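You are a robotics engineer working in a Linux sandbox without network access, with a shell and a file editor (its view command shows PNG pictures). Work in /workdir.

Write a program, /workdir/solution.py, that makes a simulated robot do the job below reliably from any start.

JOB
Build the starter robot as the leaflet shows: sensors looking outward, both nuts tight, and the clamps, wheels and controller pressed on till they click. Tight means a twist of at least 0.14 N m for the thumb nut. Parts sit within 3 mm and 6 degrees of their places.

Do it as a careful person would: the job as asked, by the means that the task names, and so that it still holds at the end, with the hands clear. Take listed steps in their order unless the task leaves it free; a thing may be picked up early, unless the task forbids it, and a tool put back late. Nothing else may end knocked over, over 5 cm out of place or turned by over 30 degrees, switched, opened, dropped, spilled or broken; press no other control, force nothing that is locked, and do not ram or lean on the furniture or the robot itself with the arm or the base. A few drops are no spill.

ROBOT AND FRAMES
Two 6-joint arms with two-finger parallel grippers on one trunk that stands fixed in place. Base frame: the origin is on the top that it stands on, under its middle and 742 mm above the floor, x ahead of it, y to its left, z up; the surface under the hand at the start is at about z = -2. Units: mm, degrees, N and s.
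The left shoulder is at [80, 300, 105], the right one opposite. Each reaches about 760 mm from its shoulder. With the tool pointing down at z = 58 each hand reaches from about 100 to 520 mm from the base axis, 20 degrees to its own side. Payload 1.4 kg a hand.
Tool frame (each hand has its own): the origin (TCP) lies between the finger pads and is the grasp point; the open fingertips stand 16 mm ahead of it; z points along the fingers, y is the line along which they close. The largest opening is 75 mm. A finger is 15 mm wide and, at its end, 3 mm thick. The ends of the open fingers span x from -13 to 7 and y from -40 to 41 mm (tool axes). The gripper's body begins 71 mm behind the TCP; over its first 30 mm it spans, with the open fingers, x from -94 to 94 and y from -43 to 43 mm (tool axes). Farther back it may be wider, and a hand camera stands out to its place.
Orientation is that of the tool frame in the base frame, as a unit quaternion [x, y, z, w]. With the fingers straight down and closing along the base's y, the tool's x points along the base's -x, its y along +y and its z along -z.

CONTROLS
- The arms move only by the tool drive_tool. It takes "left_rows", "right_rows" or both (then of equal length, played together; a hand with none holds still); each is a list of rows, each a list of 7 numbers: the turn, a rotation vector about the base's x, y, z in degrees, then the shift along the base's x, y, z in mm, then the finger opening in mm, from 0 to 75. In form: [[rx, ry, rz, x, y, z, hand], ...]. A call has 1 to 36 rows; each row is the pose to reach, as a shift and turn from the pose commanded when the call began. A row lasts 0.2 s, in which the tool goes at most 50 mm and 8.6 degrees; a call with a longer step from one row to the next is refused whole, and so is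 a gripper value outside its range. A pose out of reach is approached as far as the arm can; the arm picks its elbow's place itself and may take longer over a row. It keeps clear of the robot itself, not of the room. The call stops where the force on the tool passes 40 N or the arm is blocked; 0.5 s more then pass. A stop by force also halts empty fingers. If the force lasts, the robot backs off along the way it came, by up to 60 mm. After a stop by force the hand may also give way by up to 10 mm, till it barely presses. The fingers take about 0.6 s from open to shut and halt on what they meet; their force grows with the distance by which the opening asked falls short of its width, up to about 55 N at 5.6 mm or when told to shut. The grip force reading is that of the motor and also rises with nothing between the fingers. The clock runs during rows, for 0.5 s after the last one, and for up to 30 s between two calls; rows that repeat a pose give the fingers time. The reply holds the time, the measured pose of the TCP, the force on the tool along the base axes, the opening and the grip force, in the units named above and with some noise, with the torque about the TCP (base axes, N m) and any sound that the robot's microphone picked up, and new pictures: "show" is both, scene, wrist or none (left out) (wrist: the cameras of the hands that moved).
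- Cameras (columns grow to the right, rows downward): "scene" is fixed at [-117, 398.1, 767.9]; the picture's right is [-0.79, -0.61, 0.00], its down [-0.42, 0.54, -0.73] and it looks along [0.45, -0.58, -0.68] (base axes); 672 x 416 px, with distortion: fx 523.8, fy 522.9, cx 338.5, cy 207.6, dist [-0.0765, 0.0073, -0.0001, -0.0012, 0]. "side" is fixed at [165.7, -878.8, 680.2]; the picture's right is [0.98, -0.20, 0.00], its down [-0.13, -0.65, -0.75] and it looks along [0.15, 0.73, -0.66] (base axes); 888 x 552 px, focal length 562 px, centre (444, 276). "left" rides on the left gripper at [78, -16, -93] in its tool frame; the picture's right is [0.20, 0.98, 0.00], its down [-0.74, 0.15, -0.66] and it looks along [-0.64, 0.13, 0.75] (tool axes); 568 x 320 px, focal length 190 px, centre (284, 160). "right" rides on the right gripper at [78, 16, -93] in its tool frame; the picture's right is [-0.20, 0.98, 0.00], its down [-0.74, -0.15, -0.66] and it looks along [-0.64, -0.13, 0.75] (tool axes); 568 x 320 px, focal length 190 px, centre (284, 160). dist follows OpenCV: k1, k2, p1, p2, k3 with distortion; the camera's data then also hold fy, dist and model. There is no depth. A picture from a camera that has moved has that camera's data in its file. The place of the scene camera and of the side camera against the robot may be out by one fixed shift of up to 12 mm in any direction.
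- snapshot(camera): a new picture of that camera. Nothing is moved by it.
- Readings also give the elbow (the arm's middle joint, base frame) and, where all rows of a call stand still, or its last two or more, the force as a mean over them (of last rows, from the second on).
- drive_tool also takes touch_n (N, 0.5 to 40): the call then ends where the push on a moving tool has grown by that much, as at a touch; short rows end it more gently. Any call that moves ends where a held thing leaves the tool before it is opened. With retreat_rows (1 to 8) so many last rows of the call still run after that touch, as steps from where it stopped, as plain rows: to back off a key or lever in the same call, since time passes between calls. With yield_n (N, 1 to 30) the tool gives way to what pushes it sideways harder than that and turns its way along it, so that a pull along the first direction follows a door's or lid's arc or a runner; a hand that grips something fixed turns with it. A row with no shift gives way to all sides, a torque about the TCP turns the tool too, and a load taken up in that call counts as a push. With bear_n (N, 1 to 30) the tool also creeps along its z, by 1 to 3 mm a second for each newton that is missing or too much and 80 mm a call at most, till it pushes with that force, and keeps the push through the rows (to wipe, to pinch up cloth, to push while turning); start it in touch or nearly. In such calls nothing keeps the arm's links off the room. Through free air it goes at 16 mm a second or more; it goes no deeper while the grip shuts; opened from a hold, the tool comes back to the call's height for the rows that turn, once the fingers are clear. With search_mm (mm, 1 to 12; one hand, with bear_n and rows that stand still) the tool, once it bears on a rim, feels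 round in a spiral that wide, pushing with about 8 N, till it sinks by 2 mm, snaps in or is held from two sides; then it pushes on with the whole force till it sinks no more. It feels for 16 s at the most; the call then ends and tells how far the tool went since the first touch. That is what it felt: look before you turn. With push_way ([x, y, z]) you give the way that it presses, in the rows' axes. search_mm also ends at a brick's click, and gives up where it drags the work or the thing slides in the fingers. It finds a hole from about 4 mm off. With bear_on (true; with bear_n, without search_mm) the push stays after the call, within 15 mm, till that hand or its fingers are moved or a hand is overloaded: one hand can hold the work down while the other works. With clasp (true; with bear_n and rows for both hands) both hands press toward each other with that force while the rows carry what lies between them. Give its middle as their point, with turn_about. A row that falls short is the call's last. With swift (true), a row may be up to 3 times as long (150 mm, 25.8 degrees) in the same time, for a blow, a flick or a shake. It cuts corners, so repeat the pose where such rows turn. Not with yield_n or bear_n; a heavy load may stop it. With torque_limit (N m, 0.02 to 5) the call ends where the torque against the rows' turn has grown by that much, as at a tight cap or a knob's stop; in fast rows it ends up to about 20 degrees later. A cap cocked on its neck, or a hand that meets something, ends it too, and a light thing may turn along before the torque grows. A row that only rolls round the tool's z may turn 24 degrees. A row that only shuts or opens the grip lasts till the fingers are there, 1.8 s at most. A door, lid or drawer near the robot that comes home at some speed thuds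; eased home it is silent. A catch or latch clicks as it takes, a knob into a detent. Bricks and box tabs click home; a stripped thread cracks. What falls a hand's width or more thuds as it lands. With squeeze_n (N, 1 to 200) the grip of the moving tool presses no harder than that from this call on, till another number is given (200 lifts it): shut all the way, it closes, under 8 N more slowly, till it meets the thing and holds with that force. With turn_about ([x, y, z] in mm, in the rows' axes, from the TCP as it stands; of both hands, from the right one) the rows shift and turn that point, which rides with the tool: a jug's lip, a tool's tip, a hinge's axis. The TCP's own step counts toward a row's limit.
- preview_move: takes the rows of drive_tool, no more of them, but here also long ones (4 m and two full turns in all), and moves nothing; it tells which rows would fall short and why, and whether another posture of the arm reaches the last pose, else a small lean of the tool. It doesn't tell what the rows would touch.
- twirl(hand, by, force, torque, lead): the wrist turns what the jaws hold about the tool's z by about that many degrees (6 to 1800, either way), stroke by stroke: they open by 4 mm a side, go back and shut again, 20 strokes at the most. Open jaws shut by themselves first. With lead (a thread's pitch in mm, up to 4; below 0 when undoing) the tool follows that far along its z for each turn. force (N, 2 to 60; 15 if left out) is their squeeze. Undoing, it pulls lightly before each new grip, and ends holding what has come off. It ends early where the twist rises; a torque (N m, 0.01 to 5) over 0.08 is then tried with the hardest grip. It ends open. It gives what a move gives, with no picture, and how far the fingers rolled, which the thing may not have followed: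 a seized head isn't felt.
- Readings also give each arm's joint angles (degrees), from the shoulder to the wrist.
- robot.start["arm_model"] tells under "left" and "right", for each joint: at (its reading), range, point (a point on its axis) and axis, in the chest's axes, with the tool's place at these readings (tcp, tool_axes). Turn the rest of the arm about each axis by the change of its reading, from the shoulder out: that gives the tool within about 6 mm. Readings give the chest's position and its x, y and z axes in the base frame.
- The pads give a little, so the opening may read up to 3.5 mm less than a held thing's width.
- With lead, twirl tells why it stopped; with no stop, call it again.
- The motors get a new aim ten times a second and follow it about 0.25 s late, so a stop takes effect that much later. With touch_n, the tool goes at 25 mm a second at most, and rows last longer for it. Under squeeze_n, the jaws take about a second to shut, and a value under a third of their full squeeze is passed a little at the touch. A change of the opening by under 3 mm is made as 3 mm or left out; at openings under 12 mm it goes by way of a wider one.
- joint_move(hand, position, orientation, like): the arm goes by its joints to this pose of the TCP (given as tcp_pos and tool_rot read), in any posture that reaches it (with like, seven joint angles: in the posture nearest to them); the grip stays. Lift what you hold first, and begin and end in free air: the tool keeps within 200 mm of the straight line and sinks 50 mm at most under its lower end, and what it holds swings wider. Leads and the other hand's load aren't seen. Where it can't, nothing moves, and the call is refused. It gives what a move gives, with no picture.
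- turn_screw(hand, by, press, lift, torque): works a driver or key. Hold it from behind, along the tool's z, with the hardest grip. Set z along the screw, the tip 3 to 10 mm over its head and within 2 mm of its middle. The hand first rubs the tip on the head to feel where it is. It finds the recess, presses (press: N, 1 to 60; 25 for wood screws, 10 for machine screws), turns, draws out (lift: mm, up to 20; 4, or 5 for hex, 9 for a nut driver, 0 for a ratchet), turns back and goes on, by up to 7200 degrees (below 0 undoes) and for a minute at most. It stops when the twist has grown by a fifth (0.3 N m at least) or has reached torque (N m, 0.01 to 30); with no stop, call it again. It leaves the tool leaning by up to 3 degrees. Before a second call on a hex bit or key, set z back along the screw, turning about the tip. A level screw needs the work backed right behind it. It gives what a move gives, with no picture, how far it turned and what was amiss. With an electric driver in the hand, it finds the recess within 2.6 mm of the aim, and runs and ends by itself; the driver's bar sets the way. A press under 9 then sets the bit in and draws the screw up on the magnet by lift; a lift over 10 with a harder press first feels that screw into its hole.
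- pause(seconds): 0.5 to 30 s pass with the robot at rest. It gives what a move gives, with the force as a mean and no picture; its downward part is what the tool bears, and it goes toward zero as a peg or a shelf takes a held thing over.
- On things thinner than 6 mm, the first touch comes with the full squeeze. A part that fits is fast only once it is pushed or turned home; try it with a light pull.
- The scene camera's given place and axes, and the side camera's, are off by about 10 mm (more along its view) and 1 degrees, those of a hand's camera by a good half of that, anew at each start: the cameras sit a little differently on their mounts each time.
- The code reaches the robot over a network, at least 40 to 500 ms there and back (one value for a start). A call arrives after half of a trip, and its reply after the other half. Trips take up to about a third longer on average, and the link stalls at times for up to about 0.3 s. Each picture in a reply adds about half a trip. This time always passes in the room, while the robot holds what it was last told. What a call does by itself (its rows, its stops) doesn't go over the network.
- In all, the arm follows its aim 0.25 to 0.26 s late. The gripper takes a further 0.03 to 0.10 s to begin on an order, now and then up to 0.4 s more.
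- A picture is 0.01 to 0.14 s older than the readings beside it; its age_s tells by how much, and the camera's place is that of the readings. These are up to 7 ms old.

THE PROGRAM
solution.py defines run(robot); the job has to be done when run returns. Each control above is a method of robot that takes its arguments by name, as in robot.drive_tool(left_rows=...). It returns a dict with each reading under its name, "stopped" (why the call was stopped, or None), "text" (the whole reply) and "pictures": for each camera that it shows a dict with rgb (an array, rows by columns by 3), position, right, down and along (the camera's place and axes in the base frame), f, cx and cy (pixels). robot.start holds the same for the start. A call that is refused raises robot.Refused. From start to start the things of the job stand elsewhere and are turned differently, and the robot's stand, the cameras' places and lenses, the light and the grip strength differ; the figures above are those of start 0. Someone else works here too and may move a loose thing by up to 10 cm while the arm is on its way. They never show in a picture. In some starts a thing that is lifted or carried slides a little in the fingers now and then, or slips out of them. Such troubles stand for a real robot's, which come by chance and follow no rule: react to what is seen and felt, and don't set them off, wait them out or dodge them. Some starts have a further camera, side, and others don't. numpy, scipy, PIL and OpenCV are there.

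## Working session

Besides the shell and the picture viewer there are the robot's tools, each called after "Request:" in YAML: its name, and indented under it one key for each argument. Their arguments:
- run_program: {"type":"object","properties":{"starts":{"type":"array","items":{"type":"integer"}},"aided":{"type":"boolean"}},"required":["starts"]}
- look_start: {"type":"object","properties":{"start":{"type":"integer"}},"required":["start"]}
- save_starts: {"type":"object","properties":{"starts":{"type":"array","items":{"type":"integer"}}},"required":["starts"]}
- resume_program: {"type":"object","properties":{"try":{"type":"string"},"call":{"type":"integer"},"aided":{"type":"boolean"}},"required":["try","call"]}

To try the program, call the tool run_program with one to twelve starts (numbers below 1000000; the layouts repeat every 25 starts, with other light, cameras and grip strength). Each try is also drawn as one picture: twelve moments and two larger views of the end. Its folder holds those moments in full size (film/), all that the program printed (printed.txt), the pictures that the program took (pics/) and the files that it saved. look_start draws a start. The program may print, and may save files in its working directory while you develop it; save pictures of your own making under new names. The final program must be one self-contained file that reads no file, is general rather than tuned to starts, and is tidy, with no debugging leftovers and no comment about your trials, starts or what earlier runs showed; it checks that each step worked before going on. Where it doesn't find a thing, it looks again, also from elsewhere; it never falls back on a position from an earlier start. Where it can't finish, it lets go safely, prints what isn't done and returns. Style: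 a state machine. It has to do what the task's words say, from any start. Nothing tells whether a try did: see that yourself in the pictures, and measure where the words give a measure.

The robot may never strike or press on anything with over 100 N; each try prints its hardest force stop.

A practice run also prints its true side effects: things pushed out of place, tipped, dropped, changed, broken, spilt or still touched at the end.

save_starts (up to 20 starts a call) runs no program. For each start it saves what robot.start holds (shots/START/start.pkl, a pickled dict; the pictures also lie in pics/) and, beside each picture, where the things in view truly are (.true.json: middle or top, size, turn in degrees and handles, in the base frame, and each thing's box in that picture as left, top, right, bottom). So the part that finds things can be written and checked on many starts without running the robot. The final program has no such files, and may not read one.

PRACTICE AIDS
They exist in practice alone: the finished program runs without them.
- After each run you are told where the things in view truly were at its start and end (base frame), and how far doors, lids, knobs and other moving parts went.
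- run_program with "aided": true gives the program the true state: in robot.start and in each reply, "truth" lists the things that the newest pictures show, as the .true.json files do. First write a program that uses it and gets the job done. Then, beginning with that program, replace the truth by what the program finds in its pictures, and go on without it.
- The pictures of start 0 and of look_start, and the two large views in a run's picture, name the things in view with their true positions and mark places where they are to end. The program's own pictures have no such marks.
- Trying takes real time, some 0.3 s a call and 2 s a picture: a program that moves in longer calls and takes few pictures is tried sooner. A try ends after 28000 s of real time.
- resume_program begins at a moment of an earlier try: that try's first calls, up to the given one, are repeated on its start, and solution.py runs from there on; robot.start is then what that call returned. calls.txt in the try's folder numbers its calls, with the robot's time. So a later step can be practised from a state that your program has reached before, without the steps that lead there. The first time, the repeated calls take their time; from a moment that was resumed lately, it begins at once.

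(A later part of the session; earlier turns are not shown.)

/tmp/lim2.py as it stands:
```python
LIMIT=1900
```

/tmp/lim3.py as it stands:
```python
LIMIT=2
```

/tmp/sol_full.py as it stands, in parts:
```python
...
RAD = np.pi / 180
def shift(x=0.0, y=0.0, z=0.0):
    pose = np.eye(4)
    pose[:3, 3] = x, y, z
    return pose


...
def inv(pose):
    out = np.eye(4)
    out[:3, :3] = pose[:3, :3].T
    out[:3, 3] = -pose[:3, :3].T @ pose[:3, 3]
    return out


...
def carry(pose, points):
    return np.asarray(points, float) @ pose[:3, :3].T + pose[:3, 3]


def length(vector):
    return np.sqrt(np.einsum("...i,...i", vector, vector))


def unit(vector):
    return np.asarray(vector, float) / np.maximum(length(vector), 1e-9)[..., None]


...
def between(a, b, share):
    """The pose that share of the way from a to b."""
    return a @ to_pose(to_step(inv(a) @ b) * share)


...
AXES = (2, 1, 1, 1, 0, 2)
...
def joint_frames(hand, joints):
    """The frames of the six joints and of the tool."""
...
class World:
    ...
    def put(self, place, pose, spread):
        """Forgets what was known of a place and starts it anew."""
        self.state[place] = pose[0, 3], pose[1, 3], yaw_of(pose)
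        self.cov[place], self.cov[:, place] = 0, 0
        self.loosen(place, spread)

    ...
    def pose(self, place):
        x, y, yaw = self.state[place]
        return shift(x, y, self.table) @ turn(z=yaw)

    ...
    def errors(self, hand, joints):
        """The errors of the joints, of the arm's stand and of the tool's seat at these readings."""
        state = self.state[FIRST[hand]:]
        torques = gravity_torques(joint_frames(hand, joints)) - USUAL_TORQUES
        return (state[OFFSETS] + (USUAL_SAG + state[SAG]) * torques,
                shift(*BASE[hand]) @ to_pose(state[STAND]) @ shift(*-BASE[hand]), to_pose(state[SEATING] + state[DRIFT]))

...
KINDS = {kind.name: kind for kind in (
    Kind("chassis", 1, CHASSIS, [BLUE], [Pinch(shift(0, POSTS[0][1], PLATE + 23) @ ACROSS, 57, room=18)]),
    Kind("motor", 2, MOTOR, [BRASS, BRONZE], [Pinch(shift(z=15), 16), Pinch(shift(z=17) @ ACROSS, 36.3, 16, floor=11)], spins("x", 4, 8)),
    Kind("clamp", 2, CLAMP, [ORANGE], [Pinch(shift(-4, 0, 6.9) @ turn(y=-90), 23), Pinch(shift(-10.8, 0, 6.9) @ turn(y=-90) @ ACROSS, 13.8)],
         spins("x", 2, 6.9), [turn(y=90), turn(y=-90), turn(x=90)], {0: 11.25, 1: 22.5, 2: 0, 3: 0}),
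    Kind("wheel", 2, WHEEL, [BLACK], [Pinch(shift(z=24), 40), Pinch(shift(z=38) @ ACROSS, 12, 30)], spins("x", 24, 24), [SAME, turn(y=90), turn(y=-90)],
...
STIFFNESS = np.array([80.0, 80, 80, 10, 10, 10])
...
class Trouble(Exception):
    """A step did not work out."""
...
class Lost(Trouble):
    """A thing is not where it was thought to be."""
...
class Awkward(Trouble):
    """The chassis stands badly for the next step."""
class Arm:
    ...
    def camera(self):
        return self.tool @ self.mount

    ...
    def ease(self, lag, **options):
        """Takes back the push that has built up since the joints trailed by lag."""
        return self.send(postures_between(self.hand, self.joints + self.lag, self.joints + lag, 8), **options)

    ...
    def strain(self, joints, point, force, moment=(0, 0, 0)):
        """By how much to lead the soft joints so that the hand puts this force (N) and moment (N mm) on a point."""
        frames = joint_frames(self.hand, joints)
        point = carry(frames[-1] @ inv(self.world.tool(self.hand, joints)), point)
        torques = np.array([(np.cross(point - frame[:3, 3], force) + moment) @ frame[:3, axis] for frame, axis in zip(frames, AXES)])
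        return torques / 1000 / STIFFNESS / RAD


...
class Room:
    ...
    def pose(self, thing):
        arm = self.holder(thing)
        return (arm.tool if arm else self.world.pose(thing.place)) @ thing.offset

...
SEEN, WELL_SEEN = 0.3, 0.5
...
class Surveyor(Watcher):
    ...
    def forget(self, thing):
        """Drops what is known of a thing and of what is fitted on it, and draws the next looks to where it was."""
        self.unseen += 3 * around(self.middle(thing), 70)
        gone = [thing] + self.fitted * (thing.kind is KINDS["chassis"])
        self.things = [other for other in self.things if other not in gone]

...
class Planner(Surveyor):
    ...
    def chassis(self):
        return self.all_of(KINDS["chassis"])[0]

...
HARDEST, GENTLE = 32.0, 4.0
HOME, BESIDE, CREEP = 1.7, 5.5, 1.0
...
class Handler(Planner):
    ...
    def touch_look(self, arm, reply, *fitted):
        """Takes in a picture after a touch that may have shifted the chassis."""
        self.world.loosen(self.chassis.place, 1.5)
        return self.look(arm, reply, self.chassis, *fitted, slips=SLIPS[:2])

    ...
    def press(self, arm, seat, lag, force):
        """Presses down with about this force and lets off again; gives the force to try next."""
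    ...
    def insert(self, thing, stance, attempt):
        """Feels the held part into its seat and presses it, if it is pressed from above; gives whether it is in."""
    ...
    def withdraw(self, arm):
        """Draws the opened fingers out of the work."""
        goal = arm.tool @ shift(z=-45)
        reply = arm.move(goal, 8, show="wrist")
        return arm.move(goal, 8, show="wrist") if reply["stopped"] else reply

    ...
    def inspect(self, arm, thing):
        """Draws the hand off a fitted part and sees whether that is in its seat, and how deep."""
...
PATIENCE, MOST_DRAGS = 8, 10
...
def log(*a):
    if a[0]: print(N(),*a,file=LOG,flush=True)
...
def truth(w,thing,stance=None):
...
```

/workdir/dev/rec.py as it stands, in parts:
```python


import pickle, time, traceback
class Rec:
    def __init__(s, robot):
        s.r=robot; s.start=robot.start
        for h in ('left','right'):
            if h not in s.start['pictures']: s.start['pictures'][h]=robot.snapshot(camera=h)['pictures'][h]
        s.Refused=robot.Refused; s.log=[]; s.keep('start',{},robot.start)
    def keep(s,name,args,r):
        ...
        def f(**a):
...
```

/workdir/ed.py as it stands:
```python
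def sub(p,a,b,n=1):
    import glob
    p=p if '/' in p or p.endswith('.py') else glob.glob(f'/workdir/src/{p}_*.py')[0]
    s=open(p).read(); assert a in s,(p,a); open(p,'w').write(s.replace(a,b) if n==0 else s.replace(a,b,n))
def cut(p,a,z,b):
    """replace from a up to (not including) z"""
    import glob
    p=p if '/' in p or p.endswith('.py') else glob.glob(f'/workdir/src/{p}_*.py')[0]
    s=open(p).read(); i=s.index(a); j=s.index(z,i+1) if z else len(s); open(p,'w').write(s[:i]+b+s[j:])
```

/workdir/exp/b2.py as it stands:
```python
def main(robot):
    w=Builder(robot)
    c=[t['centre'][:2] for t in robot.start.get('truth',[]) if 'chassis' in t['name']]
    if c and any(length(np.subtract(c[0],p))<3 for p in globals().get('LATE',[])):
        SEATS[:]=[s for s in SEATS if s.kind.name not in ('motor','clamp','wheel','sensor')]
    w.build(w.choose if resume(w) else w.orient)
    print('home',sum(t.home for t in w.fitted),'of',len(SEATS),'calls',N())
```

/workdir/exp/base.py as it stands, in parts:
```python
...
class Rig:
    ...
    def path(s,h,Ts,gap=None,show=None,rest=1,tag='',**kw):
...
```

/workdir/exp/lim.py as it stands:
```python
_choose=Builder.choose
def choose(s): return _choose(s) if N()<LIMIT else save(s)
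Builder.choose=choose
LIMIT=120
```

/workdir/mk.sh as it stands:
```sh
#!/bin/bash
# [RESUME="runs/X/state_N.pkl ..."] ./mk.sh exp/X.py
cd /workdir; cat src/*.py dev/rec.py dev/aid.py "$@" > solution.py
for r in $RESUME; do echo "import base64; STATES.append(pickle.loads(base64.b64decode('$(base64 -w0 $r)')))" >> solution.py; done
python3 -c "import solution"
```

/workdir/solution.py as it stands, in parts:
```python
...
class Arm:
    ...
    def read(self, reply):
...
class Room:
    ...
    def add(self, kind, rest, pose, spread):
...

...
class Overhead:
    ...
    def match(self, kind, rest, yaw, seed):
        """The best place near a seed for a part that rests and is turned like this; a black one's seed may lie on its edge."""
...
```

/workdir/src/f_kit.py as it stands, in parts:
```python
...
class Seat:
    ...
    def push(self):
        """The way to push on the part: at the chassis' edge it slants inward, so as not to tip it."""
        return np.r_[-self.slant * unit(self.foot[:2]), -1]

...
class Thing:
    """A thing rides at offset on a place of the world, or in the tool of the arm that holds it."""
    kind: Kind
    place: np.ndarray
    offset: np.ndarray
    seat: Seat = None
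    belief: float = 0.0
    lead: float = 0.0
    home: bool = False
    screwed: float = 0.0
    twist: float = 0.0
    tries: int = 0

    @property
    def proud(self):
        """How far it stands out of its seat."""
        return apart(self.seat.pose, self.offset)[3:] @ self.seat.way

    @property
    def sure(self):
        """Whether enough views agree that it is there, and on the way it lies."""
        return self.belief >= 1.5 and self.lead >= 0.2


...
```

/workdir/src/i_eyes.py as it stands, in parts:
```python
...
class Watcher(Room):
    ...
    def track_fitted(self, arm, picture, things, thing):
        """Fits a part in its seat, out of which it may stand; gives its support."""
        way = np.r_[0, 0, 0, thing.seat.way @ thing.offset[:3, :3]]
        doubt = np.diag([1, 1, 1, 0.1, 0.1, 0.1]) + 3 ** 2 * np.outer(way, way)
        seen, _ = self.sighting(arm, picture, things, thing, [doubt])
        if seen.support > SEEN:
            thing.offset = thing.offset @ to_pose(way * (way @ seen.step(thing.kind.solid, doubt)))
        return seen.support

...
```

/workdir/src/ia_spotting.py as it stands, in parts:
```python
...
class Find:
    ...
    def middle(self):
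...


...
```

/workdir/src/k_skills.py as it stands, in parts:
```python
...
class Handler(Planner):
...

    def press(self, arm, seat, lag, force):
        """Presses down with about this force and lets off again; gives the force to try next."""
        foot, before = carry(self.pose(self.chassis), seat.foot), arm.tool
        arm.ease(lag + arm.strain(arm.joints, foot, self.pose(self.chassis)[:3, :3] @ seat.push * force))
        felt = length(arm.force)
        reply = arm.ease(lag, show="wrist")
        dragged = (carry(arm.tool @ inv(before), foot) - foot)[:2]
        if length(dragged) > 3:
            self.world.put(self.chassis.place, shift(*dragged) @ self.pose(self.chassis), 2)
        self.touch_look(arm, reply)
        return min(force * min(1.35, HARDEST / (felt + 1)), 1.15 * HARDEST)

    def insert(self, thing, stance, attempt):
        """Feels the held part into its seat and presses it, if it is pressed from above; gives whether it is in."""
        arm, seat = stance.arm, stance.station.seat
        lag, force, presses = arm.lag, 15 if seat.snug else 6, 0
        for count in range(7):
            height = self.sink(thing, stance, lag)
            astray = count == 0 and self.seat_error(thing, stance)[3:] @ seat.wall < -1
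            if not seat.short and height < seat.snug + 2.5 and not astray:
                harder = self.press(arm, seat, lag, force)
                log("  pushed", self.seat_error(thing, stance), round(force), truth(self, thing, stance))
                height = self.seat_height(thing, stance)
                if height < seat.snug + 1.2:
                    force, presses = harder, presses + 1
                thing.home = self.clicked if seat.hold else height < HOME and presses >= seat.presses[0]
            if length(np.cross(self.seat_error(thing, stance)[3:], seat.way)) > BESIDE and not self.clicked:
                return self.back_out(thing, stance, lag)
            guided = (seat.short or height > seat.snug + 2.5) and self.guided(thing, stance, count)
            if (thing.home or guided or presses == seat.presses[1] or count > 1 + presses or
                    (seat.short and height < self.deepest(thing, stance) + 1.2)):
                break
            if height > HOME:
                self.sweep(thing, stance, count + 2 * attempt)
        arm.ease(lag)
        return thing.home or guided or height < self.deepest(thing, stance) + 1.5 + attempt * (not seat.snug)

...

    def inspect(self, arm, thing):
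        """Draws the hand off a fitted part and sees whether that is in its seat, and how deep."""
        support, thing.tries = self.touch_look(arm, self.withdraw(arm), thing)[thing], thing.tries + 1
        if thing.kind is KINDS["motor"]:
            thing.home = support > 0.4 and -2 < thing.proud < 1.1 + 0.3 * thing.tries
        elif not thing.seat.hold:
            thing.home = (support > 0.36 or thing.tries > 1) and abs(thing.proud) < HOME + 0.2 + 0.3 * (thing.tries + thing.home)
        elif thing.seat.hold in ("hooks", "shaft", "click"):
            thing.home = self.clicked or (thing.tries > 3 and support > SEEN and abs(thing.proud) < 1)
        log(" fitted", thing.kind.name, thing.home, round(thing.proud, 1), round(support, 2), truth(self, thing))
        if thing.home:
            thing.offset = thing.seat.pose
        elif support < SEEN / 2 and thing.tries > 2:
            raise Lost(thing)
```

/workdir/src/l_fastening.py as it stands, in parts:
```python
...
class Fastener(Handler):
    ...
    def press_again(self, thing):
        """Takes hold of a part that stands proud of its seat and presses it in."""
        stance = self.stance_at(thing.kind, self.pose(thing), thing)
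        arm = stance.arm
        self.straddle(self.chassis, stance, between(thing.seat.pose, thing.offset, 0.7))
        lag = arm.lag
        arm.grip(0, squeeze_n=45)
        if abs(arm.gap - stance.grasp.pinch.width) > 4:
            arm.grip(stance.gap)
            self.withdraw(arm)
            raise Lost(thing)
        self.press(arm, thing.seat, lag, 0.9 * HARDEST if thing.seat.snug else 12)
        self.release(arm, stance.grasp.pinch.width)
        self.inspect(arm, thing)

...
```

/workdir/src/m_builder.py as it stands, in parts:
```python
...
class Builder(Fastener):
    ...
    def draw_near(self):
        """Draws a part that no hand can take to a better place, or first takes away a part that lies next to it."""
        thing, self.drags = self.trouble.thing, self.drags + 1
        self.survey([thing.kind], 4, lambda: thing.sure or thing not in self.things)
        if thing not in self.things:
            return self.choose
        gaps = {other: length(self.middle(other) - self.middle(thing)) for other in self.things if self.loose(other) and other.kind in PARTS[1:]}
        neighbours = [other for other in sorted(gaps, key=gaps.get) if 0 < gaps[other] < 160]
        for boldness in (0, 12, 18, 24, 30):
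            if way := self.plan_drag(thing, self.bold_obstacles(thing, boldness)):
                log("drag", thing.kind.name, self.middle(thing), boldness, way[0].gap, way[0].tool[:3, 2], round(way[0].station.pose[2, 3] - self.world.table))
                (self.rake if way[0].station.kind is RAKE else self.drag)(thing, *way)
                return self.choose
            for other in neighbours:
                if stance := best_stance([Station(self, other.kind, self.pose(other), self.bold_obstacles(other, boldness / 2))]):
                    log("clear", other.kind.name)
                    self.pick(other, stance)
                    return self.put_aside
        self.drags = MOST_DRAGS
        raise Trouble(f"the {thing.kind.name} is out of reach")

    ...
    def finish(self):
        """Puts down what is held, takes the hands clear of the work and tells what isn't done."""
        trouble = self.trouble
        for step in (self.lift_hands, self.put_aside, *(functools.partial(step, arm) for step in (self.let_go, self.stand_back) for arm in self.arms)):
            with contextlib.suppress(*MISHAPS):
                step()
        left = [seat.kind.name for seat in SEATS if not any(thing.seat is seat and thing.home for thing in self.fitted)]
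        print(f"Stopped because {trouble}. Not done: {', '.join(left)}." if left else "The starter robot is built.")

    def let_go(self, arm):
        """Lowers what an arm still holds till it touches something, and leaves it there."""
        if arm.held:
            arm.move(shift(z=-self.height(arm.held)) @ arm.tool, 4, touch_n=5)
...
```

```bash
cd /workdir && grep -n "strain(" src/*.py | cut -c1-150; sed -n 136,149p src/j_plans.py; cat src/ib_survey.py | sed -n 1,170p
```

```text
src/g_arms.py:144:    def strain(self, joints, point, force, moment=(0, 0, 0)):
src/k_skills.py:136:        arm.send([joints + lag + arm.strain(joints, self.world.tool(arm.hand, joints)[:3, 3], (0, 0, -2)) for joints in postures])
src/k_skills.py:258:        arm.ease(lag + arm.strain(arm.joints, foot, self.pose(self.chassis)[:3, :3] @ seat.push * force))
src/l_fastening.py:105:            arm.send([joints + lag + arm.strain(joints, self.middle(nut), (0, 0, -2)) for joints in postures])
src/l_fastening.py:133:        helper.ease(lag + helper.strain(helper.joints, carry(helper.tool, (0, 0, 16)), (0, 0, -18)))
            return stances[0]
    return None


def near_side(points):
    """The pinches on the near side of a part with these points, in a frame at its top whose x leads away from the arm."""
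    def width(depth):
        return np.ptp(np.r_[0, points[points[:, 0] < depth, 1]])

    pinches = [Pinch(shift(-short, 0, -drop) @ turn(y=-lean), min(2 * np.abs(points[:, 1]).max(), 60),
                     3 * short - 3 * drop + 25 * (width(12 - short) - width(5.5 - short)))
               for short, drop, lean in itertools.product((0, 3, 6, 9, 13), (2, 6), (0, 3, 5, 6.5, 8))]
    return Kind("near side of a part", 0, MOTOR, pinches=pinches)

# ------------------------------------------------------------------ looking over the table

CELLS = np.mgrid[-90:900:25, -750:751:25, 10:11].reshape(3, -1).T.astype(float)
NARROW = 14.0
CLEAR_FIND, LEAFLET_FOUND = 0.38, 150


def stated_camera(data):
    pose = shift(*data["position"])
    pose[:3, :3] = Rotation.from_matrix(np.c_[data["right"], data["down"], data["along"]]).as_matrix()
    return pose


def around(point, width):
    """A bell of height 1 over the cells of the table."""
    return np.exp(-0.5 * (length(CELLS[:, :2] - point[:2]) / width) ** 2)


class Surveyor(Watcher):
    def __init__(self, robot):
        super().__init__(robot)
        self.leaflet, self.unseen, self.fitted, self.used = None, np.ones(len(CELLS)), [], []
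        self.odd, self.shown = np.zeros((2, len(CELLS)))
        self.views = [(arm, arm.joints, self.picture(arm, robot.start)) for arm in self.arms]

    def middle(self, thing):
        return carry(self.pose(thing), thing.kind.solid.middle)

    def all_of(self, kind):
        return [thing for thing in self.things if thing.kind is kind]

    def loose(self, thing):
        return bool(thing.kind.colours) and not thing.seat and not self.holder(thing)

    def forget(self, thing):
        """Drops what is known of a thing and of what is fitted on it, and draws the next looks to where it was."""
        self.unseen += 3 * around(self.middle(thing), 70)
        gone = [thing] + self.fitted * (thing.kind is KINDS["chassis"])
        self.things = [other for other in self.things if other not in gone]

    def unexplained(self):
        """For each cell of the table, how much of it doesn't look bare though no known thing is near."""
        outlines = np.vstack([carry(self.pose(thing), thing.kind.skeleton) for thing in self.things if not self.holder(thing)])
        return self.odd / (self.shown + 0.3) * (KDTree(outlines[:, :2]).query(CELLS[:, :2])[0] > 25)

    def hand_views(self):
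        return [(picture, self.world.tool(arm.hand, joints) @ arm.mount) for arm, joints, picture in self.views]

    def locate_leaflet(self):
        """Finds the leaflet in the first pictures, or else with the arms tucked in and turned to and fro."""
        fixed = [data for camera, data in self.robot.start["pictures"].items() if camera not in HANDS]
        for swing in (None, 0, 35, -35, 70):
            for arm in self.arms * (swing is not None):
                goal = folded(self.views[HANDS.index(arm.hand)][1][0] + max(swing, 0) * INWARD[arm.hand], roll=swing)
                reply = self.follow(arm, postures_between(arm.hand, arm.joints, goal, 30), NARROW, show="both")
                self.views.append((arm, arm.joints, self.picture(arm, reply)))
                fixed[0] = reply["pictures"]["scene"]
            pose, score = find_leaflet([(Picture(data), stated_camera(data)) for data in fixed] + self.hand_views())
            if score > LEAFLET_FOUND:
                self.leaflet, self.leeway = self.add(KINDS["leaflet"], SAME, pose, 0), 45
                return
        raise Trouble("the leaflet was not found")

    def crowding(self, arm, postures):
        """How near to the leaflet, and to the walls behind it, an arm comes on its way through these postures."""
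        links = [carry(inv(self.pose(self.leaflet)), link_points(arm.hand, joints)[7:]) for joints in postures]
        nearness = 130 - np.array([(LEAFLET.distance(points, 130), SURROUNDINGS.distance(points, 130)) for points in links])
        return nearness[:, 0].max() ** 3 / 60 + nearness[-1] @ nearness[-1] + 8 * abs(postures[-1][0] - arm.joints[0])

    def leave_leaflet(self, arm):
        """Takes a hand that starts near the leaflet straight away from its side or its face, and draws the arm in."""
        if self.clearance(arm, arm.tool, arm.gap, self.obstacles()) < 10:
            leaflet = self.pose(self.leaflet)
            along, back, _ = carry(inv(leaflet), arm.tool[:3, 3])
            away = leaflet[:3, :3] @ ((55 * np.sign(along), -8, 0) if back > 20 else (0, -50, 0))
            arm.move(shift(*away) @ arm.tool, 12, opening=NARROW)
            ways = [postures_between(arm.hand, arm.joints, folded(arm.joints[0] + swing, fold), 25)
                    for swing in range(-30, 31, 10) for fold in (DRAWN_IN, TUCKED)]
            self.follow(arm, min(ways, key=lambda postures: self.crowding(arm, postures)))

    def leaflet_shown(self, picture, camera):
        """How much of the leaflet's print a hand's camera has before it, above the fingers."""
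        view = inv(camera) @ self.pose(self.leaflet) @ turn(x=60)
        points = carry(view, np.mgrid[-200:201:40, 20:300:40, 0:1].reshape(3, -1).T)
        shown = (points[:, 2] > 20) & picture.holds(picture.project(points)) & (points[:, 1] < np.abs(points[:, 0]))
        return shown @ np.clip(-unit(points) @ view[:3, 2], 0, 0.5)

    def refine_leaflet(self, leeway):
        """Fits the leaflet to the best views of it; from then on the arms give it this leeway."""
        views = sorted(self.hand_views(), key=lambda view: -self.leaflet_shown(*view))
        pose, score = find_leaflet(views[:7], self.pose(self.leaflet))
        if score > LEAFLET_FOUND:
            self.world.put(self.leaflet.place, pose, 0)
            self.leeway = min(self.leeway, leeway)
        log("leaflet", pose[:2, 3], round(yaw_of(pose)), round(score))

    def kit_area(self, points):
        """How likely a part is to lie at these points: the kit is spread in front of the leaflet and beside it."""
        along, back, _ = np.moveaxis(carry(inv(self.pose(self.leaflet)), points), -1, 0)
        return (np.clip((590 - np.abs(along)) / 170, 0, 1) * np.clip((560 + back) / 160, 0, 1) *
                (back < np.where(np.abs(along) < 200, 20, 170)))

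    def sharpness(self, arm, tool):
        """For each cell of the table, how well the hand's camera shows it from this pose, from 0 to 1."""
        picture, view, hand = self.views[HANDS.index(arm.hand)][2], inv(tool @ arm.mount), inv(arm.mount)
        points = carry(view, CELLS)
        seen = (points[:, 2] > 20) & picture.holds(picture.project(points), 22) & (length(points) < FARTHEST + 40)
        scene = [(fingers(NARROW + 10), hand), (fingers(0), hand), (housing(arm.hand, NARROW), hand), (FIXTURES, view),
                 (LEAFLET, view @ self.pose(self.leaflet))]
        seen[seen] = render(scene, points[seen] / points[seen, 2:], np.zeros(3))[0] < 0
        return seen * np.clip((FARTHEST + 40 - length(points)) / 150, 0, 1)

    def viewpoints(self):
        """The poses from which the table can be looked at, each with its arm and what it shows of the table and of the leaflet."""
        found, obstacles = [], self.obstacles()
        stances = [(reach, 105, 0, roll) for reach in (170, 250, 330, 410) for roll in (-100, -50, 0, 50, 100)]
        stances += [(reach, height, tilt, roll) for reach, height, tilt in ((490, 105, -15), (580, 105, -35)) for roll in (-80, -35, 0, 35, 80)]
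        for arm, swing, (reach, height, tilt, roll) in itertools.product(self.arms, range(-75, 106, 15), stances):
            tool = (shift(*BASE[arm.hand][:2], height) @ turn(z=swing * INWARD[arm.hand]) @ shift(reach) @
                    turn(y=tilt) @ DOWN @ turn(z=roll))
            if (self.kit_area(tool[:3, 3]) > 0 and joint_room(arm.joints_for(tool)) > 2 and
                    self.clearance(arm, tool, NARROW, obstacles) > 12):
                found.append((arm, tool, np.r_[self.sharpness(arm, tool), self.leaflet_shown(self.views[0][2], tool @ arm.mount)]))
        return found

    def likely_rests(self, kind):
        """Parts lie as they were laid out till one is upset; none is on a stand once all its stands are empty."""
        stands = self.all_of(KINDS.get(kind.name + " stand"))
        return kind.rests[len(stands) >= kind.count:] if kind in self.upset else [SAME]

    def lenience(self, kind):
        """By what factor an upset part may look less like itself, the longer it gives trouble."""
        return 1 + 0.12 * min(self.setbacks, 4) * (kind in self.upset)

    def spot(self, arm, picture):
        """The clear finds of a picture, no two at one place, and the kinds looked for; doubtful ones draw the next looks."""
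        chassis = KINDS["chassis"]
        built = [thing for thing in self.things if thing.seat or self.holder(thing) or thing is self.leaflet]
        built += self.all_of(chassis) * any(thing.seat for thing in built)
        robot = [(FIXTURES, inv(arm.camera)), (HAND.solid, inv(arm.camera) @ self.other(arm).tool)]
        view = Overhead(picture, arm.camera, self.world.table, self.scene(arm, built) + robot, self.kit_area)
        kinds = [kind for kind in KINDS.values() if kind.colours and sum(thing.kind is kind for thing in built) < kind.count]
        if self.fitted and chassis in kinds:
            pieces = CHASSIS.pieces + [piece for thing in self.fitted for piece in placed(thing.offset, thing.kind.solid.pieces)]
            colours = [BLUE, *{thing.kind.colours[0] for thing in self.fitted} - {BLACK, CREAM}]
            finds = [replace(find, kind=chassis, support=find.support * (1 + len(self.fitted) / 60))
                     for find in view.finds(replace(chassis, solid=Solid(pieces), colours=colours), [SAME])]
            kinds = [chassis]
        else:
            finds = [replace(find, support=find.support * self.lenience(kind), hue=find.hue + 2 * self.lenience(kind) - 2)
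                     for kind in kinds for find in view.finds(kind, self.likely_rests(kind))]
        clear = []
        for find in sorted(finds, key=lambda find: -find.score - find.support - min(find.kind.solid.radius, 30) / 100):
            if any(length(unit(find.middle) * length(other.middle) - other.middle) <
                   0.75 * max(find.kind.solid.radius, min(other.kind.solid.radius, 45)) for other in clear):
                continue
            if find.support > CLEAR_FIND and find.shown > 0.7 and find.hue > 0:
                clear.append(find)
            elif find.support > 0.3 and find.hue > 0.3 and len(self.all_of(find.kind)) < find.kind.count:
                self.unseen *= 1 + 3 * around(carry(arm.camera, find.middle), 20)
        return clear, view, kinds

    def surprise(self, arm, find, thing):
        """The slopes, weight and size of the turn and shift from where a thing is expected to a find."""
        middle, found = self.middle(thing), arm.camera @ find.pose
        slopes = self.world.slopes(arm.hand, arm.joints, thing.place, shift(*middle))[2:]
        sight_line, period = np.r_[0, unit(carry(arm.camera, find.middle) - arm.camera[:3, 3])], thing.kind.period(find.rest)
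        yaw = (yaw_of(found @ inv(self.pose(thing))) + period / 2) % period - period / 2
        alike = find.rest is thing.offset and abs(yaw) < 30
        weight = np.diag([alike * (period > 45) / 7 ** 2, *[1 / 2.5 ** 2] * 3]) - np.outer(sight_line, sight_line) / 2.51 ** 2
```

```bash
cd /workdir && cat > /tmp/e.py <<'E'
import sys; sys.path.insert(0,'/workdir')
from ed import *
cut('g','    def strain(',None,'''    def strain(self, joints, point, force):
        """By how much to lead the soft joints so that the hand puts this force on a point."""
        off, stand, _ = self.world.errors(self.hand, joints)
        frames = [stand @ frame for frame in joint_frames(self.hand, joints + off)]
        torques = np.array([np.cross(point - frame[:3, 3], force) @ frame[:3, axis] for frame, axis in zip(frames, AXES)])
        return torques / 1000 / STIFFNESS / RAD


''')
cut('k','    def press(self','    def insert(','''    def press(self, arm, seat, lag, force):
        """Presses with about this force, or less if the chassis slides away, and lets off again; gives the force to try next."""
        foot, before, joints = carry(self.pose(self.chassis), seat.foot), arm.tool, arm.joints
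        lead = arm.strain(joints, foot, self.pose(self.chassis)[:3, :3] @ seat.push)

        def dragged():
            return (carry(arm.tool @ inv(before), foot) - foot)[:2]

        for stage in [*range(13, int(force) - 2, 7)] * bool(seat.slant) + [force]:
            arm.ease(joints + lag + stage * lead - arm.joints)
            if length(dragged()) > 8:
                break
        felt = length(arm.force)
        reply = arm.ease(lag, show="wrist")
        if length(dragged()) > 3:
            self.world.put(self.chassis.place, shift(*dragged()) @ self.pose(self.chassis), 2)
        self.touch_look(arm, reply)
        return min(stage * min(1.35, HARDEST / (felt + 1)), 1.15 * HARDEST)

''')
sub('k','            if height > HOME:\n','            if height > max(HOME, seat.snug - 1.5):\n')
sub('f','''        """The way to push on the part: at the chassis' edge it slants inward, so as not to tip it."""
        return np.r_[-self.slant * unit(self.foot[:2]), -1]''','''        """The way to push on the part: toward its wall, and at the chassis' edge inward, so as not to tip that."""
        return np.r_[-self.slant * unit(self.foot[:2]), -1] + 0.1 * np.array(self.wall)''')
sub('i','''        """Fits a part in its seat, out of which it may stand; gives its support."""
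        way = np.r_[0, 0, 0, thing.seat.way @ thing.offset[:3, :3]]
        doubt = np.diag([1, 1, 1, 0.1, 0.1, 0.1]) + 3 ** 2 * np.outer(way, way)
''','''        """Fits a part in its seat; a view from aside tells how far it stands out of that. Gives its support."""
        way = np.r_[0, 0, 0, thing.seat.way @ thing.offset[:3, :3]]
        aside = length(np.cross(unit(carry(inv(self.pose(thing)), arm.camera[:3, 3]) - thing.kind.solid.middle), way[3:]))
        doubt = np.diag([1, 1, 1, 0.1, 0.1, 0.1]) + 3 ** 2 * min(aside / 0.45, 1) ** 4 * np.outer(way, way)
''')
cut('k','    def inspect(',None,'''    def inspect(self, arm, thing):
        """Draws the hand off a fitted part and sees whether that is in its seat, and how deep."""
        support, seat = self.touch_look(arm, self.withdraw(arm), thing)[thing], thing.seat
        thing.tries += 1
        if thing.kind is KINDS["motor"]:
            thing.home = support > 0.4 and -2 < thing.proud < 1.1 + 0.3 * thing.tries
        elif not seat.hold:
            thing.home = (support > 0.36 or thing.tries > 1) and abs(thing.proud) < HOME + 0.2 + 0.3 * (thing.tries + thing.home)
        elif seat.hold != "thread":
            thing.home = self.clicked or (thing.tries > 3 and support > SEEN and abs(thing.proud) < 1)
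        log(" fitted", thing.kind.name, thing.home, round(thing.proud, 1), round(support, 2), truth(self, thing))
        wedged = seat.snug and not seat.hold and thing.tries > 2 and support > SEEN and thing.proud < seat.snug + 0.8
        if thing.home or wedged:
            thing.home, thing.doubtful, thing.offset = True, thing.proud > 3, seat.pose
        elif support < SEEN / 2 and thing.tries > 2:
            raise Lost(thing)


''')
sub('f','    home: bool = False\n','    home: bool = False\n    doubtful: bool = False\n')
sub('l','''        self.press(arm, thing.seat, lag, 0.9 * HARDEST if thing.seat.snug else 12)
''','''        self.press(arm, thing.seat, lag, 20 + 4 * thing.tries if thing.seat.snug else 12)
        thing.offset = between(thing.seat.pose, thing.offset, 0.6)
''')
sub('m','''        self.drags = MOST_DRAGS
        raise Trouble(f"the {thing.kind.name} is out of reach")''','''        if self.setbacks % 2 and length(self.middle(self.chassis) - self.middle(thing)) < 130:
            raise Awkward(f"the {thing.kind.name} lies too close to the chassis")
        self.forget(thing)
        raise Trouble(f"the {thing.kind.name} is out of reach")''')
sub('m','''if left else "The starter robot is built.")
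''','''if left else "The starter robot is built.")
        for thing in self.fitted:
            if thing.doubtful:
                print(f"A {thing.kind.name} would go no deeper and may stand proud of its seat.")
''')
E
python3 /tmp/e.py && echo "LIMIT=110" > /tmp/lim3.py && RESUME="runs/055_start77/state_414.pkl" ./mk.sh exp/b2.py exp/lim.py /tmp/lim3.py; ls runs/055_start77/state_41*
```

```text
runs/055_start77/state_414.pkl
```

Request:
resume_program:
  try: "055_start77"
  call: 414
  aided: true

```text
start 77: the program ran to its end; ended at 1009 s after 127 calls; force stops 0; side effects: none; picture: runs/056_start77/film.png
truly, at the start (base frame, mm): robot chassis middle [354.0, -81.0, 24.0], turned 135.0 degrees; square motor middle [258.0, -219.0, 8.0], turned 105.0 degrees; square motor middle [446.0, -200.0, 8.0], turned 157.0 degrees; spacer middle [222.0, -251.0, 12.0], turned 82.0 degrees; spacer middle [513.0, -393.0, 12.0], turned -136.0 degrees; spacer middle [76.0, -41.0, 12.0], turned -97.0 degrees; spacer middle [511.0, -122.0, 12.0], turned -2.0 degrees; deck board middle [270.0, 82.0, 17.0], turned -68.0 degrees; yellow battery middle [259.0, 247.0, 7.0], turned 43.0 degrees; wall sensor middle [285.0, -291.0, 14.0], turned -39.0 degrees; wall sensor middle [306.0, -156.0, 14.0], turned -25.0 degrees; wall sensor middle [440.0, -419.0, 14.0], turned 127.0 degrees; motor clamp middle [223.0, -76.0, 7.0], turned -34.0 degrees; drive wheel middle [157.0, -105.0, 23.0], turned -41.0 degrees; thumb nut middle [398.0, -381.0, 7.0], turned 60.0 degrees; motor clamp middle [534.0, -352.0, 7.0], turned 93.0 degrees
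truly, at the end (base frame, mm): robot chassis middle [340.0, -105.0, 24.0], turned 131.0 degrees; square motor middle [299.0, -99.0, 20.0], turned -160.0 degrees; square motor middle [340.0, -146.0, 20.0], turned 77.0 degrees; spacer middle [222.0, -251.0, 12.0], turned 82.0 degrees; spacer middle [352.0, -128.0, 24.0], turned 3.0 degrees; spacer middle [76.0, -41.0, 12.0], turned -97.0 degrees; spacer middle [511.0, -122.0, 12.0], turned -2.0 degrees; deck board middle [270.0, 82.0, 17.0], turned -68.0 degrees; yellow battery middle [354.0, -93.0, 20.0], turned -49.0 degrees; wall sensor middle [381.0, -69.0, 26.0], turned 132.0 degrees; wall sensor middle [395.0, -101.0, 26.0], turned 86.0 degrees; wall sensor middle [352.0, -50.0, 26.0], turned 176.0 degrees; motor clamp middle [303.0, -105.0, 21.0], turned -48.0 degrees; drive wheel middle [355.0, -163.0, 20.0], turned 40.0 degrees; thumb nut middle [398.0, -383.0, 7.0], turned 62.0 degrees; motor clamp middle [335.0, -141.0, 21.0], turned -49.0 degrees
home 11 of 18 calls 126
```

```bash
cd /workdir && python3 d.py 056_start77 | cut -c1-130 | head -36; grep -n "log(" src/*.py | wc -l; sed -n 1,22p src/a_geometry.py; awk 'length>140' src/*.py | grep -v "log(" | wc -l;  awk 'length>130' src/*.py | grep -v "log(" | wc -l; awk 'length>120' src/*.py | grep -v "log(" | wc -l; python3 -m pyflakes --version; python3 -m black --version
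```

```text
0 plan sensor 0 right [ 382.7 -227.4] [359.5 -64.7] [0, 0] 
11 picked -0.7 [ 0. -0.4 -0. 0.3 0. -0.1] 
17 above [ 0.3 0.1 0. 0.1 -0.1 13.2] T[342, -104, 24]131/0 [ 0 0 13]/1 
18 in [ 0.1 0.1 0.1 -0.1 1.7 7.8] [1.9 0.9 3.1] T[342, -104, 24]131/0 [1 3 8]/1 
19 in [ 0.1 0.1 0.1 -0.2 1.6 7.6] [-0.7 -0.9 1.5] T[342, -104, 24]131/0 [1 3 8]/1 
23 wiggled [ 1.2 0.1 0. 0.8 -0.9 5.9] [-0.4 -0.6 -0.7] T[342, -104, 24]131/0 [0 0 6]/2 
24 in [-0.3 0.1 0.1 -0.1 -0.9 4.9] [0.9 1.3 4.1] T[342, -104, 24]131/0 [0 0 5]/1 
26 pushed [-0.5 0. 0.1 -0.4 -0.6 3.4] 15 T[342, -104, 24]131/0 [0 0 3]/0 
29 pushed [-0.4 0.2 0. -0.1 -0.6 -0.4] 20 T[342, -105, 24]131/0 [0 0 0]/0 
31 release 7.0 0.2 
32 fitted sensor True -1.1 0.64 T[341, -105, 24]131/0 [0 0 0]/0 
32 plan sensor 33 right [ 284.6 -151.7] [372.5 -96. ] [22, 22] 
33 TROUBLE Lost('the sensor is not where it was') [('take', 2656), ('pick', 2108), ('straddle', 2099), ('watch', 2089)] 
36 plan sensor 62 right [ 275.8 -166. ] [ 285. -375.] [-25, 42] 
48 picked -0.7 [ 0.1 -0.2 -0.2 1.5 0.1 4.1] 
53 set 0.5 
55 release 5.0 -0.3 
57 plan sensor 2 right [ 284.2 -378.6] [372.4 -95.6] [0, 0] 
69 picked -0.7 [-0. -0.3 0. -0.2 0.1 0.9] 
75 above [-0.2 0.1 0.1 0.1 -0. 10.7] T[341, -105, 24]131/0 [ 1 0 10]/0 
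76 in [-0. -0.1 0. 0.3 -0.2 6.9] [ 0.3 -0.2 0. ] T[341, -105, 24]131/0 [1 0 7]/0 
77 in [-0.5 0.2 -0.1 -0.6 -0.4 5.1] [2. 2. 1.5] T[341, -105, 24]131/0 [1 0 5]/0 
78 in [-0.5 0.2 -0. -0.6 -0.4 4.7] [-0.3 0.5 1.7] T[341, -105, 24]131/0 [1 0 5]/0 
80 pushed [ 0.2 -0.8 -0.2 -0.7 0.1 1.4] 15 T[341, -105, 24]131/0 [1 0 2]/1 
83 pushed [ 0.2 -0.5 -0.4 -1.1 0.1 -0.3] 20 T[340, -105, 24]131/0 [1 0 0]/1 
85 release 10.0 0.3 
86 fitted sensor True -1.4 0.56 T[340, -105, 24]131/0 [ 0 -1 0]/1 
86 plan spacer 1 right [ 495.5 -389.1] [ 330.4 -123.8] [0, 0] 
98 picked -1.4 [-0. 0.1 0. 0.5 -0.1 0.5] 
106 above [ 0.1 0.3 0.1 -0.9 -0.1 33.7] T[340, -105, 24]131/0 [-1 0 34]/0 
107 in [ 0.1 0.3 -0.2 -0.5 0.8 29.3] [-0.8 1.5 0.8] T[340, -105, 24]131/0 [-1 1 30]/0 
108 in [-0.1 0.2 -0.1 -0.5 0.9 29.3] [1.8 0.6 1.7] T[340, -105, 24]131/0 [-1 1 30]/0 
112 wiggled [ 1.2 -0.1 -0.1 0.9 -1.8 26.8] [-1.8 -0.9 -0.4] T[341, -105, 24]132/0 [ 0 -1 27]/1 
113 in [ 0.5 -0. -0.4 0.1 -0.2 21.9] [ 0.9 0.8 -1.1] T[340, -105, 24]131/0 [-1 -1 22]/1 
114 in [ 0.5 0. -0.3 -0. -0.2 18. ] [ 1.3 -0.4 -0.2] T[340, -105, 24]131/0 [ 0 0 18]/1 
115 in [ 0.3 0. -0.3 -0.1 -0.3 14.6] [ 0.6 1.4 -0.5] T[340, -105, 24]131/0 [ 0 0 15]/1 
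26
import collections
import contextlib
import functools
import itertools
import re
from dataclasses import dataclass, field, replace

import cv2
import numpy as np
from scipy import ndimage
from scipy.spatial import ConvexHull, KDTree
from scipy.spatial.transform import Rotation

# ------------------------------------------------------------------ poses (4 x 4, mm and degrees)

HANDS = ("left", "right")
RAD = np.pi / 180


def shift(x=0.0, y=0.0, z=0.0):
    pose = np.eye(4)
    pose[:3, 3] = x, y, z
19
57
152
python3.13: No module named pyflakes
python3.13: No module named black
```

```bash
cd /workdir && cat > fin.py <<'E'
# final build: python3 fin.py [out]
import glob,re,ast,sys,builtins,collections
out=sys.argv[1] if len(sys.argv)>1 else 'solution.py'
s=''.join(open(f).read() for f in sorted(glob.glob('/workdir/src/*.py')))
s=''.join(l for l in s.splitlines(True) if not re.match(r'\s*log\(',l)).rstrip()+'\n'
open(out,'w').write(s); t=ast.parse(s)
loads=collections.Counter(n.id for n in ast.walk(t) if isinstance(n,ast.Name) and isinstance(n.ctx,ast.Load))
attrs=collections.Counter(n.attr for n in ast.walk(t) if isinstance(n,ast.Attribute) and isinstance(n.ctx,ast.Load))
top=set()
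for n in t.body:
    if isinstance(n,(ast.FunctionDef,ast.ClassDef)): top.add(n.name)
    elif isinstance(n,(ast.Import,ast.ImportFrom)): top|={(a.asname or a.name) for a in n.names}
    elif isinstance(n,ast.Assign): top|={m.id for g in n.targets for m in ast.walk(g) if isinstance(m,ast.Name)}
print('unused top',[n for n in top if not loads[n]])
print('unused attrs',{n.attr for n in ast.walk(t) if isinstance(n,ast.Attribute) and isinstance(n.ctx,ast.Store) and not attrs[n.attr]})
funcs=[f for f in t.body if isinstance(f,ast.FunctionDef)]
for c in t.body:
    if isinstance(c,ast.ClassDef):
        for f in c.body:
            if isinstance(f,ast.FunctionDef):
                funcs.append(f)
                if not attrs[f.name] and not f.name.startswith('__'): print('unused method',c.name,f.name)
for f in funcs:
    st={n.id for n in ast.walk(f) if isinstance(n,ast.Name) and isinstance(n.ctx,ast.Store)}|{n.arg for n in ast.walk(f) if isinstance(n,ast.arg)}|{n.name for n in ast.walk(f) if isinstance(n,(ast.FunctionDef,ast.ExceptHandler)) and n is not f}
    ld={n.id for n in ast.walk(f) if isinstance(n,ast.Name) and isinstance(n.ctx,ast.Load)}
    if st-ld-{'_','self',None}: print('unused',f.name,st-ld-{'_','self',None})
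    if ld-st-top-set(dir(builtins)): print('UNDEFINED',f.name,ld-st-top-set(dir(builtins)))
print(len(s.splitlines()),'lines; over 140:',sum(len(l)>140 for l in s.splitlines()))
E
python3 fin.py /tmp/final.py; ./mk.sh exp/b2.py exp/lim.py /tmp/lim2.py
```

```text
unused top ['UPRIGHT', 'LEANED_BACK', 'wrap']
unused attrs {'shares'}
unused scan {'oddness'}
unused slide {'handle'}
2755 lines; over 140: 19
```

```bash
cd /workdir && grep -n "def wrap" -A4 src/a_geometry.py; grep -n "shares" src/*.py | cut -c1-170; grep -n "oddness" src/*.py | cut -c1-190; grep -ln "wrap(" *.py | head -20
```

```text
61:def wrap(angle):
62-    return (angle + 180) % 360 - 180
63-
64-
65-def yaw_of(pose):
src/b_solids.py:109:    def on_edges(self, edges, shares):
src/b_solids.py:110:        return self.edges[edges, 0] + shares[:, None] * (self.edges[edges, 1] - self.edges[edges, 0])
src/d_picture.py:57:        edges, shares = solid.outline(pose, 2 / picture.f)
src/d_picture.py:58:        points = solid.on_edges(edges, shares)
src/d_picture.py:61:        along = unit(picture.project(carry(pose, solid.on_edges(edges, shares + 0.01))) - pixels)
src/d_picture.py:70:        self.edges, self.shares = edges[keep], shares[keep]
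src/d_picture.py:110:        shares = self.strengths * np.exp(-0.5 * (misses / blur) ** 2)
src/d_picture.py:111:        shares *= (self.trust / (shares.sum(1) + 0.15) / (0.7 + blur ** 2))[:, None]
src/d_picture.py:112:        return (slopes.T * shares.sum(1)) @ slopes, slopes.T @ (shares * misses).sum(1)
src/h_room.py:158:                shares = np.split(spares, np.cumsum([len(leg) for leg in legs]))
src/h_room.py:159:                ways.append(((wished - spares).max(), [joints for leg in zip(legs, shares) for joints in paced(*leg)]))
src/ia_spotting.py:71:        """For each point, the shares of the table round it that don't look bare, and that are shown at all."""
src/ia_spotting.py:73:        shares = cv2.blur(np.dstack([near & (self.oddness > 4), near]).astype(np.float32), (17, 17))
src/ia_spotting.py:74:        return shares[tuple(((points - self.points[0, 0])[:, :2] / GRID).astype(int).clip(0, len(near) - 1).T)].T
src/d_picture.py:161:        oddness = (moves @ np.linalg.inv(scatter) * moves).sum(1)
src/d_picture.py:162:        move = moves[(match.votes(moves @ match.across.T, blur) / (1 + oddness / 30)).argmax()]
src/ia_spotting.py:54:        self.oddness = (light / np.where(light > 0, 0.12, 0.3)) ** 2 + (hue / 0.09) ** 2 + np.minimum(detail / 0.035 ** 2, 4)
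src/ia_spotting.py:55:        self.layers = np.dstack([self.tone, np.minimum(self.oddness, 8), self.free]).reshape(-1, 5).T.astype(np.float32, order="C")
src/ia_spotting.py:59:        light, red, yellow, oddness, free = self.layers.take(cells[0] * len(self.free) + cells[1], axis=1, mode="clip")
src/ia_spotting.py:62:        return np.clip((oddness - 2 - misfit) / 4, -0.5, 1) * free
src/ia_spotting.py:73:        shares = cv2.blur(np.dstack([near & (self.oddness > 4), near]).astype(np.float32), (17, 17))
src/ia_spotting.py:79:        odd, likeness = np.nonzero(self.free & (self.oddness > 2)), np.zeros(self.free.shape, np.float32)
src/ib_survey.py:173:    def oddness(self, arm, find, thing):
src/ib_survey.py:196:            pairs = [(self.oddness(arm, find, thing), find, thing) for find in finds for thing in missed if thing.kind is find.kind]
src/ib_survey.py:197:            oddness, find, thing = min(pairs + [(20, finds[0], None)], key=lambda pair: pair[0])
solution.py
t_det.py
tr.py
```

```bash
cd /workdir && sed -n 50,76p src/d_picture.py | cut -c1-150; grep -n "\.edges" src/*.py | cut -c1-100; grep -n "def slide" src/*.py; awk 'length>140 {print FILENAME":"FNR": "$0}' src/*.py | grep -v "log(" | cut -c5-
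```

```text
    """The edges that one solid of a scene should show, and the edges that the picture has near them."""

    PITCH = 0.5

    def __init__(self, picture, scene, index, up, reach, gloss=0.0):
        solid, pose = scene[index]
        self.picture, self.reach = picture, reach
        edges, shares = solid.outline(pose, 2 / picture.f)
        points = solid.on_edges(edges, shares)
        seen = carry(pose, points)
        pixels = picture.project(seen)
        along = unit(picture.project(carry(pose, solid.on_edges(edges, shares + 0.01))) - pixels)
        across = along[:, ::-1] * (1, -1)
        owner, depth, colour = render(scene, picture.rays(np.vstack([pixels + k * across for k in (-0.05, 0.05, -0.9, 0.9)])), up)
        glared = tones(np.minimum(colour + gloss * (owner == index)[:, None], 1.5)).reshape(4, -1, 3)
        owner, depth, colour = owner.reshape(4, -1), depth.reshape(4, -1), tones(colour).reshape(4, -1, 3)
        contrast, glare = (colour[3] - colour[2]) * (1, 2, 2), (glared[3] - glared[2]) * (1, 2, 2)
        hidden = ((depth[2:] < seen[:, 2] - 4) & (owner[2:] != index)).any(0) | (depth[:2].min(0) < seen[:, 2] - 0.8)
        keep = ~hidden & picture.holds(pixels) & (length(contrast) > 0.1) & (length(colour[1] - colour[0]) > 0.05)
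        self.count = int(keep.sum())
        self.edges, self.shares = edges[keep], shares[keep]
        self.points, self.pixels, self.across = points[keep], pixels[keep], across[keep]
        self.offsets, self.strengths = np.zeros((self.count, 1)), np.zeros((self.count, 1))
        self.trust = np.clip(length(contrast[keep]) / 0.8, 0.3, 1)
        if self.count:
            self.find_edges(along[keep], contrast[keep], glare[keep])

src/b_solids.py:65:        self.edges, self.pairs = np.vstack(edges), np.vstack(pairs)
src/b_solids.py:101:        ends = carry(pose, self.edges)
src/b_solids.py:110:        return self.edges[edges, 0] + shares[:, None] * (self.edges[edges, 1] - 
src/b_solids.py:114:        counts = np.ceil(length(self.edges[:, 1] - self.edges[:, 0]) / step).ast
src/d_picture.py:70:        self.edges, self.shares = edges[keep], shares[keep]
src/k_skills.py:127:    def slide(self, handle, here, there):
f_kit.py:40:         self.about_turn, self.overturn = (shift(*self.solid.middle) @ half @ shift(*-self.solid.middle) for half in (turn(z=180), turn(x=180)))
f_kit.py:130:     Kind("clamp", 2, CLAMP, [ORANGE], [Pinch(shift(-4, 0, 6.9) @ turn(y=-90), 23), Pinch(shift(-10.8, 0, 6.9) @ turn(y=-90) @ ACROSS, 13.8)],
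f_kit.py:132:     Kind("wheel", 2, WHEEL, [BLACK], [Pinch(shift(z=24), 40), Pinch(shift(z=38) @ ACROSS, 12, 30)], spins("x", 24, 24), [SAME, turn(y=90), turn(y=-90)],
f_kit.py:134:     Kind("battery", 1, BATTERY, [YELLOW], [Pinch(shift(z=13.5), 22), Pinch(shift(z=13.5) @ ACROSS, 44, 10), Pinch(shift(z=6) @ ACROSS, 44, 30)],
f_kit.py:141:     Kind("nut", 2, NUT, [BRASS], [Pinch(shift(z=12.5), 22), Pinch(shift(z=8), 22, 30)], spins("z", 24), [turn(x=180), turn(y=90)], {0: 11.25, 2: 11.25}),
f_kit.py:154:     *[Seat(KINDS["clamp"], ON_PLATE @ shift(24 * side, AXLE, 9.6) @ turn(y=90) @ shift(z=-6.9), (16, 6.8), 4, "hooks") for side, _ in SIDES],
f_kit.py:164: BRACE = Kind("top of the chassis", 0, MOTOR, pinches=[Pinch(shift(z=11) @ turn(x=lean), 0, room=0) for lean in (0, 32, 50)], twins=spins("z", 18))
ia_spotting.py:67:         x, y = ((eye + way * (self.points[0, 0, 2] - eye[2]) / way[2] - self.points[0, 0])[:2] / GRID).astype(int).clip(8, len(self.free) - 8)
ib_survey.py:117:         stances += [(reach, height, tilt, roll) for reach, height, tilt in ((490, 105, -15), (580, 105, -35)) for roll in (-80, -35, 0, 35, 80)]
ib_survey.py:236:             arm, tool, _ = max(viewpoints, key=lambda view: view[2] @ interest * all(length(apart(view[1], old)) > 30 for old in self.used[-70:]))
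j_plans.py:7:     [(30, -60, 0), (46, -44, 0), (59, 8, 0), (59, 48, 0), (46, 60, 0), (0, 60, 0), (-46, 60, 0), (-59, 48, 0), (-59, 8, 0), (-46, -44, 0), (-30, -60, 0), (30, -60, 0)])])
j_plans.py:202:                     pairs.append((Station(self, kind, pose, obstacles, RELAY_COST + cost + (length(lean) / 9) ** 2, rest=rest, lies=lies), take))
j_plans.py:277:                                     [*obstacles, (thing.kind, shift(z=-overlap) @ self.pose(thing))], overlap) for behind, height, overlap in spots])
k_skills.py:248:         across = axes @ (np.cross(seat.way, np.cross(seat.way, miss)) + np.sign(seat.entry - 1.3 - miss @ seat.way) * np.multiply(seat.wall, 1.5))
l_fastening.py:10:         motor = min((thing for thing in self.fitted if thing.kind is KINDS["motor"]), key=lambda thing: length(apart(thing.offset, wheel.offset)[3:]))
l_fastening.py:118:         postures = arm.line(arm.tool @ over, 5) + [joints for pair in zip(marks, marks[1:]) for joints in postures_between(arm.hand, *pair, 48)]
m_builder.py:122:         gaps = {other: length(self.middle(other) - self.middle(thing)) for other in self.things if self.loose(other) and other.kind in PARTS[1:]}
m_builder.py:143:         ways = {"motor": self.press_on, "clamp": self.press_on, "wheel": self.squeeze_on, "nut": self.screw_down, "controller": self.press_on}
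m_builder.py:183:         for step in (self.lift_hands, self.put_aside, *(functools.partial(step, arm) for step in (self.let_go, self.stand_back) for arm in self.arms)):
```

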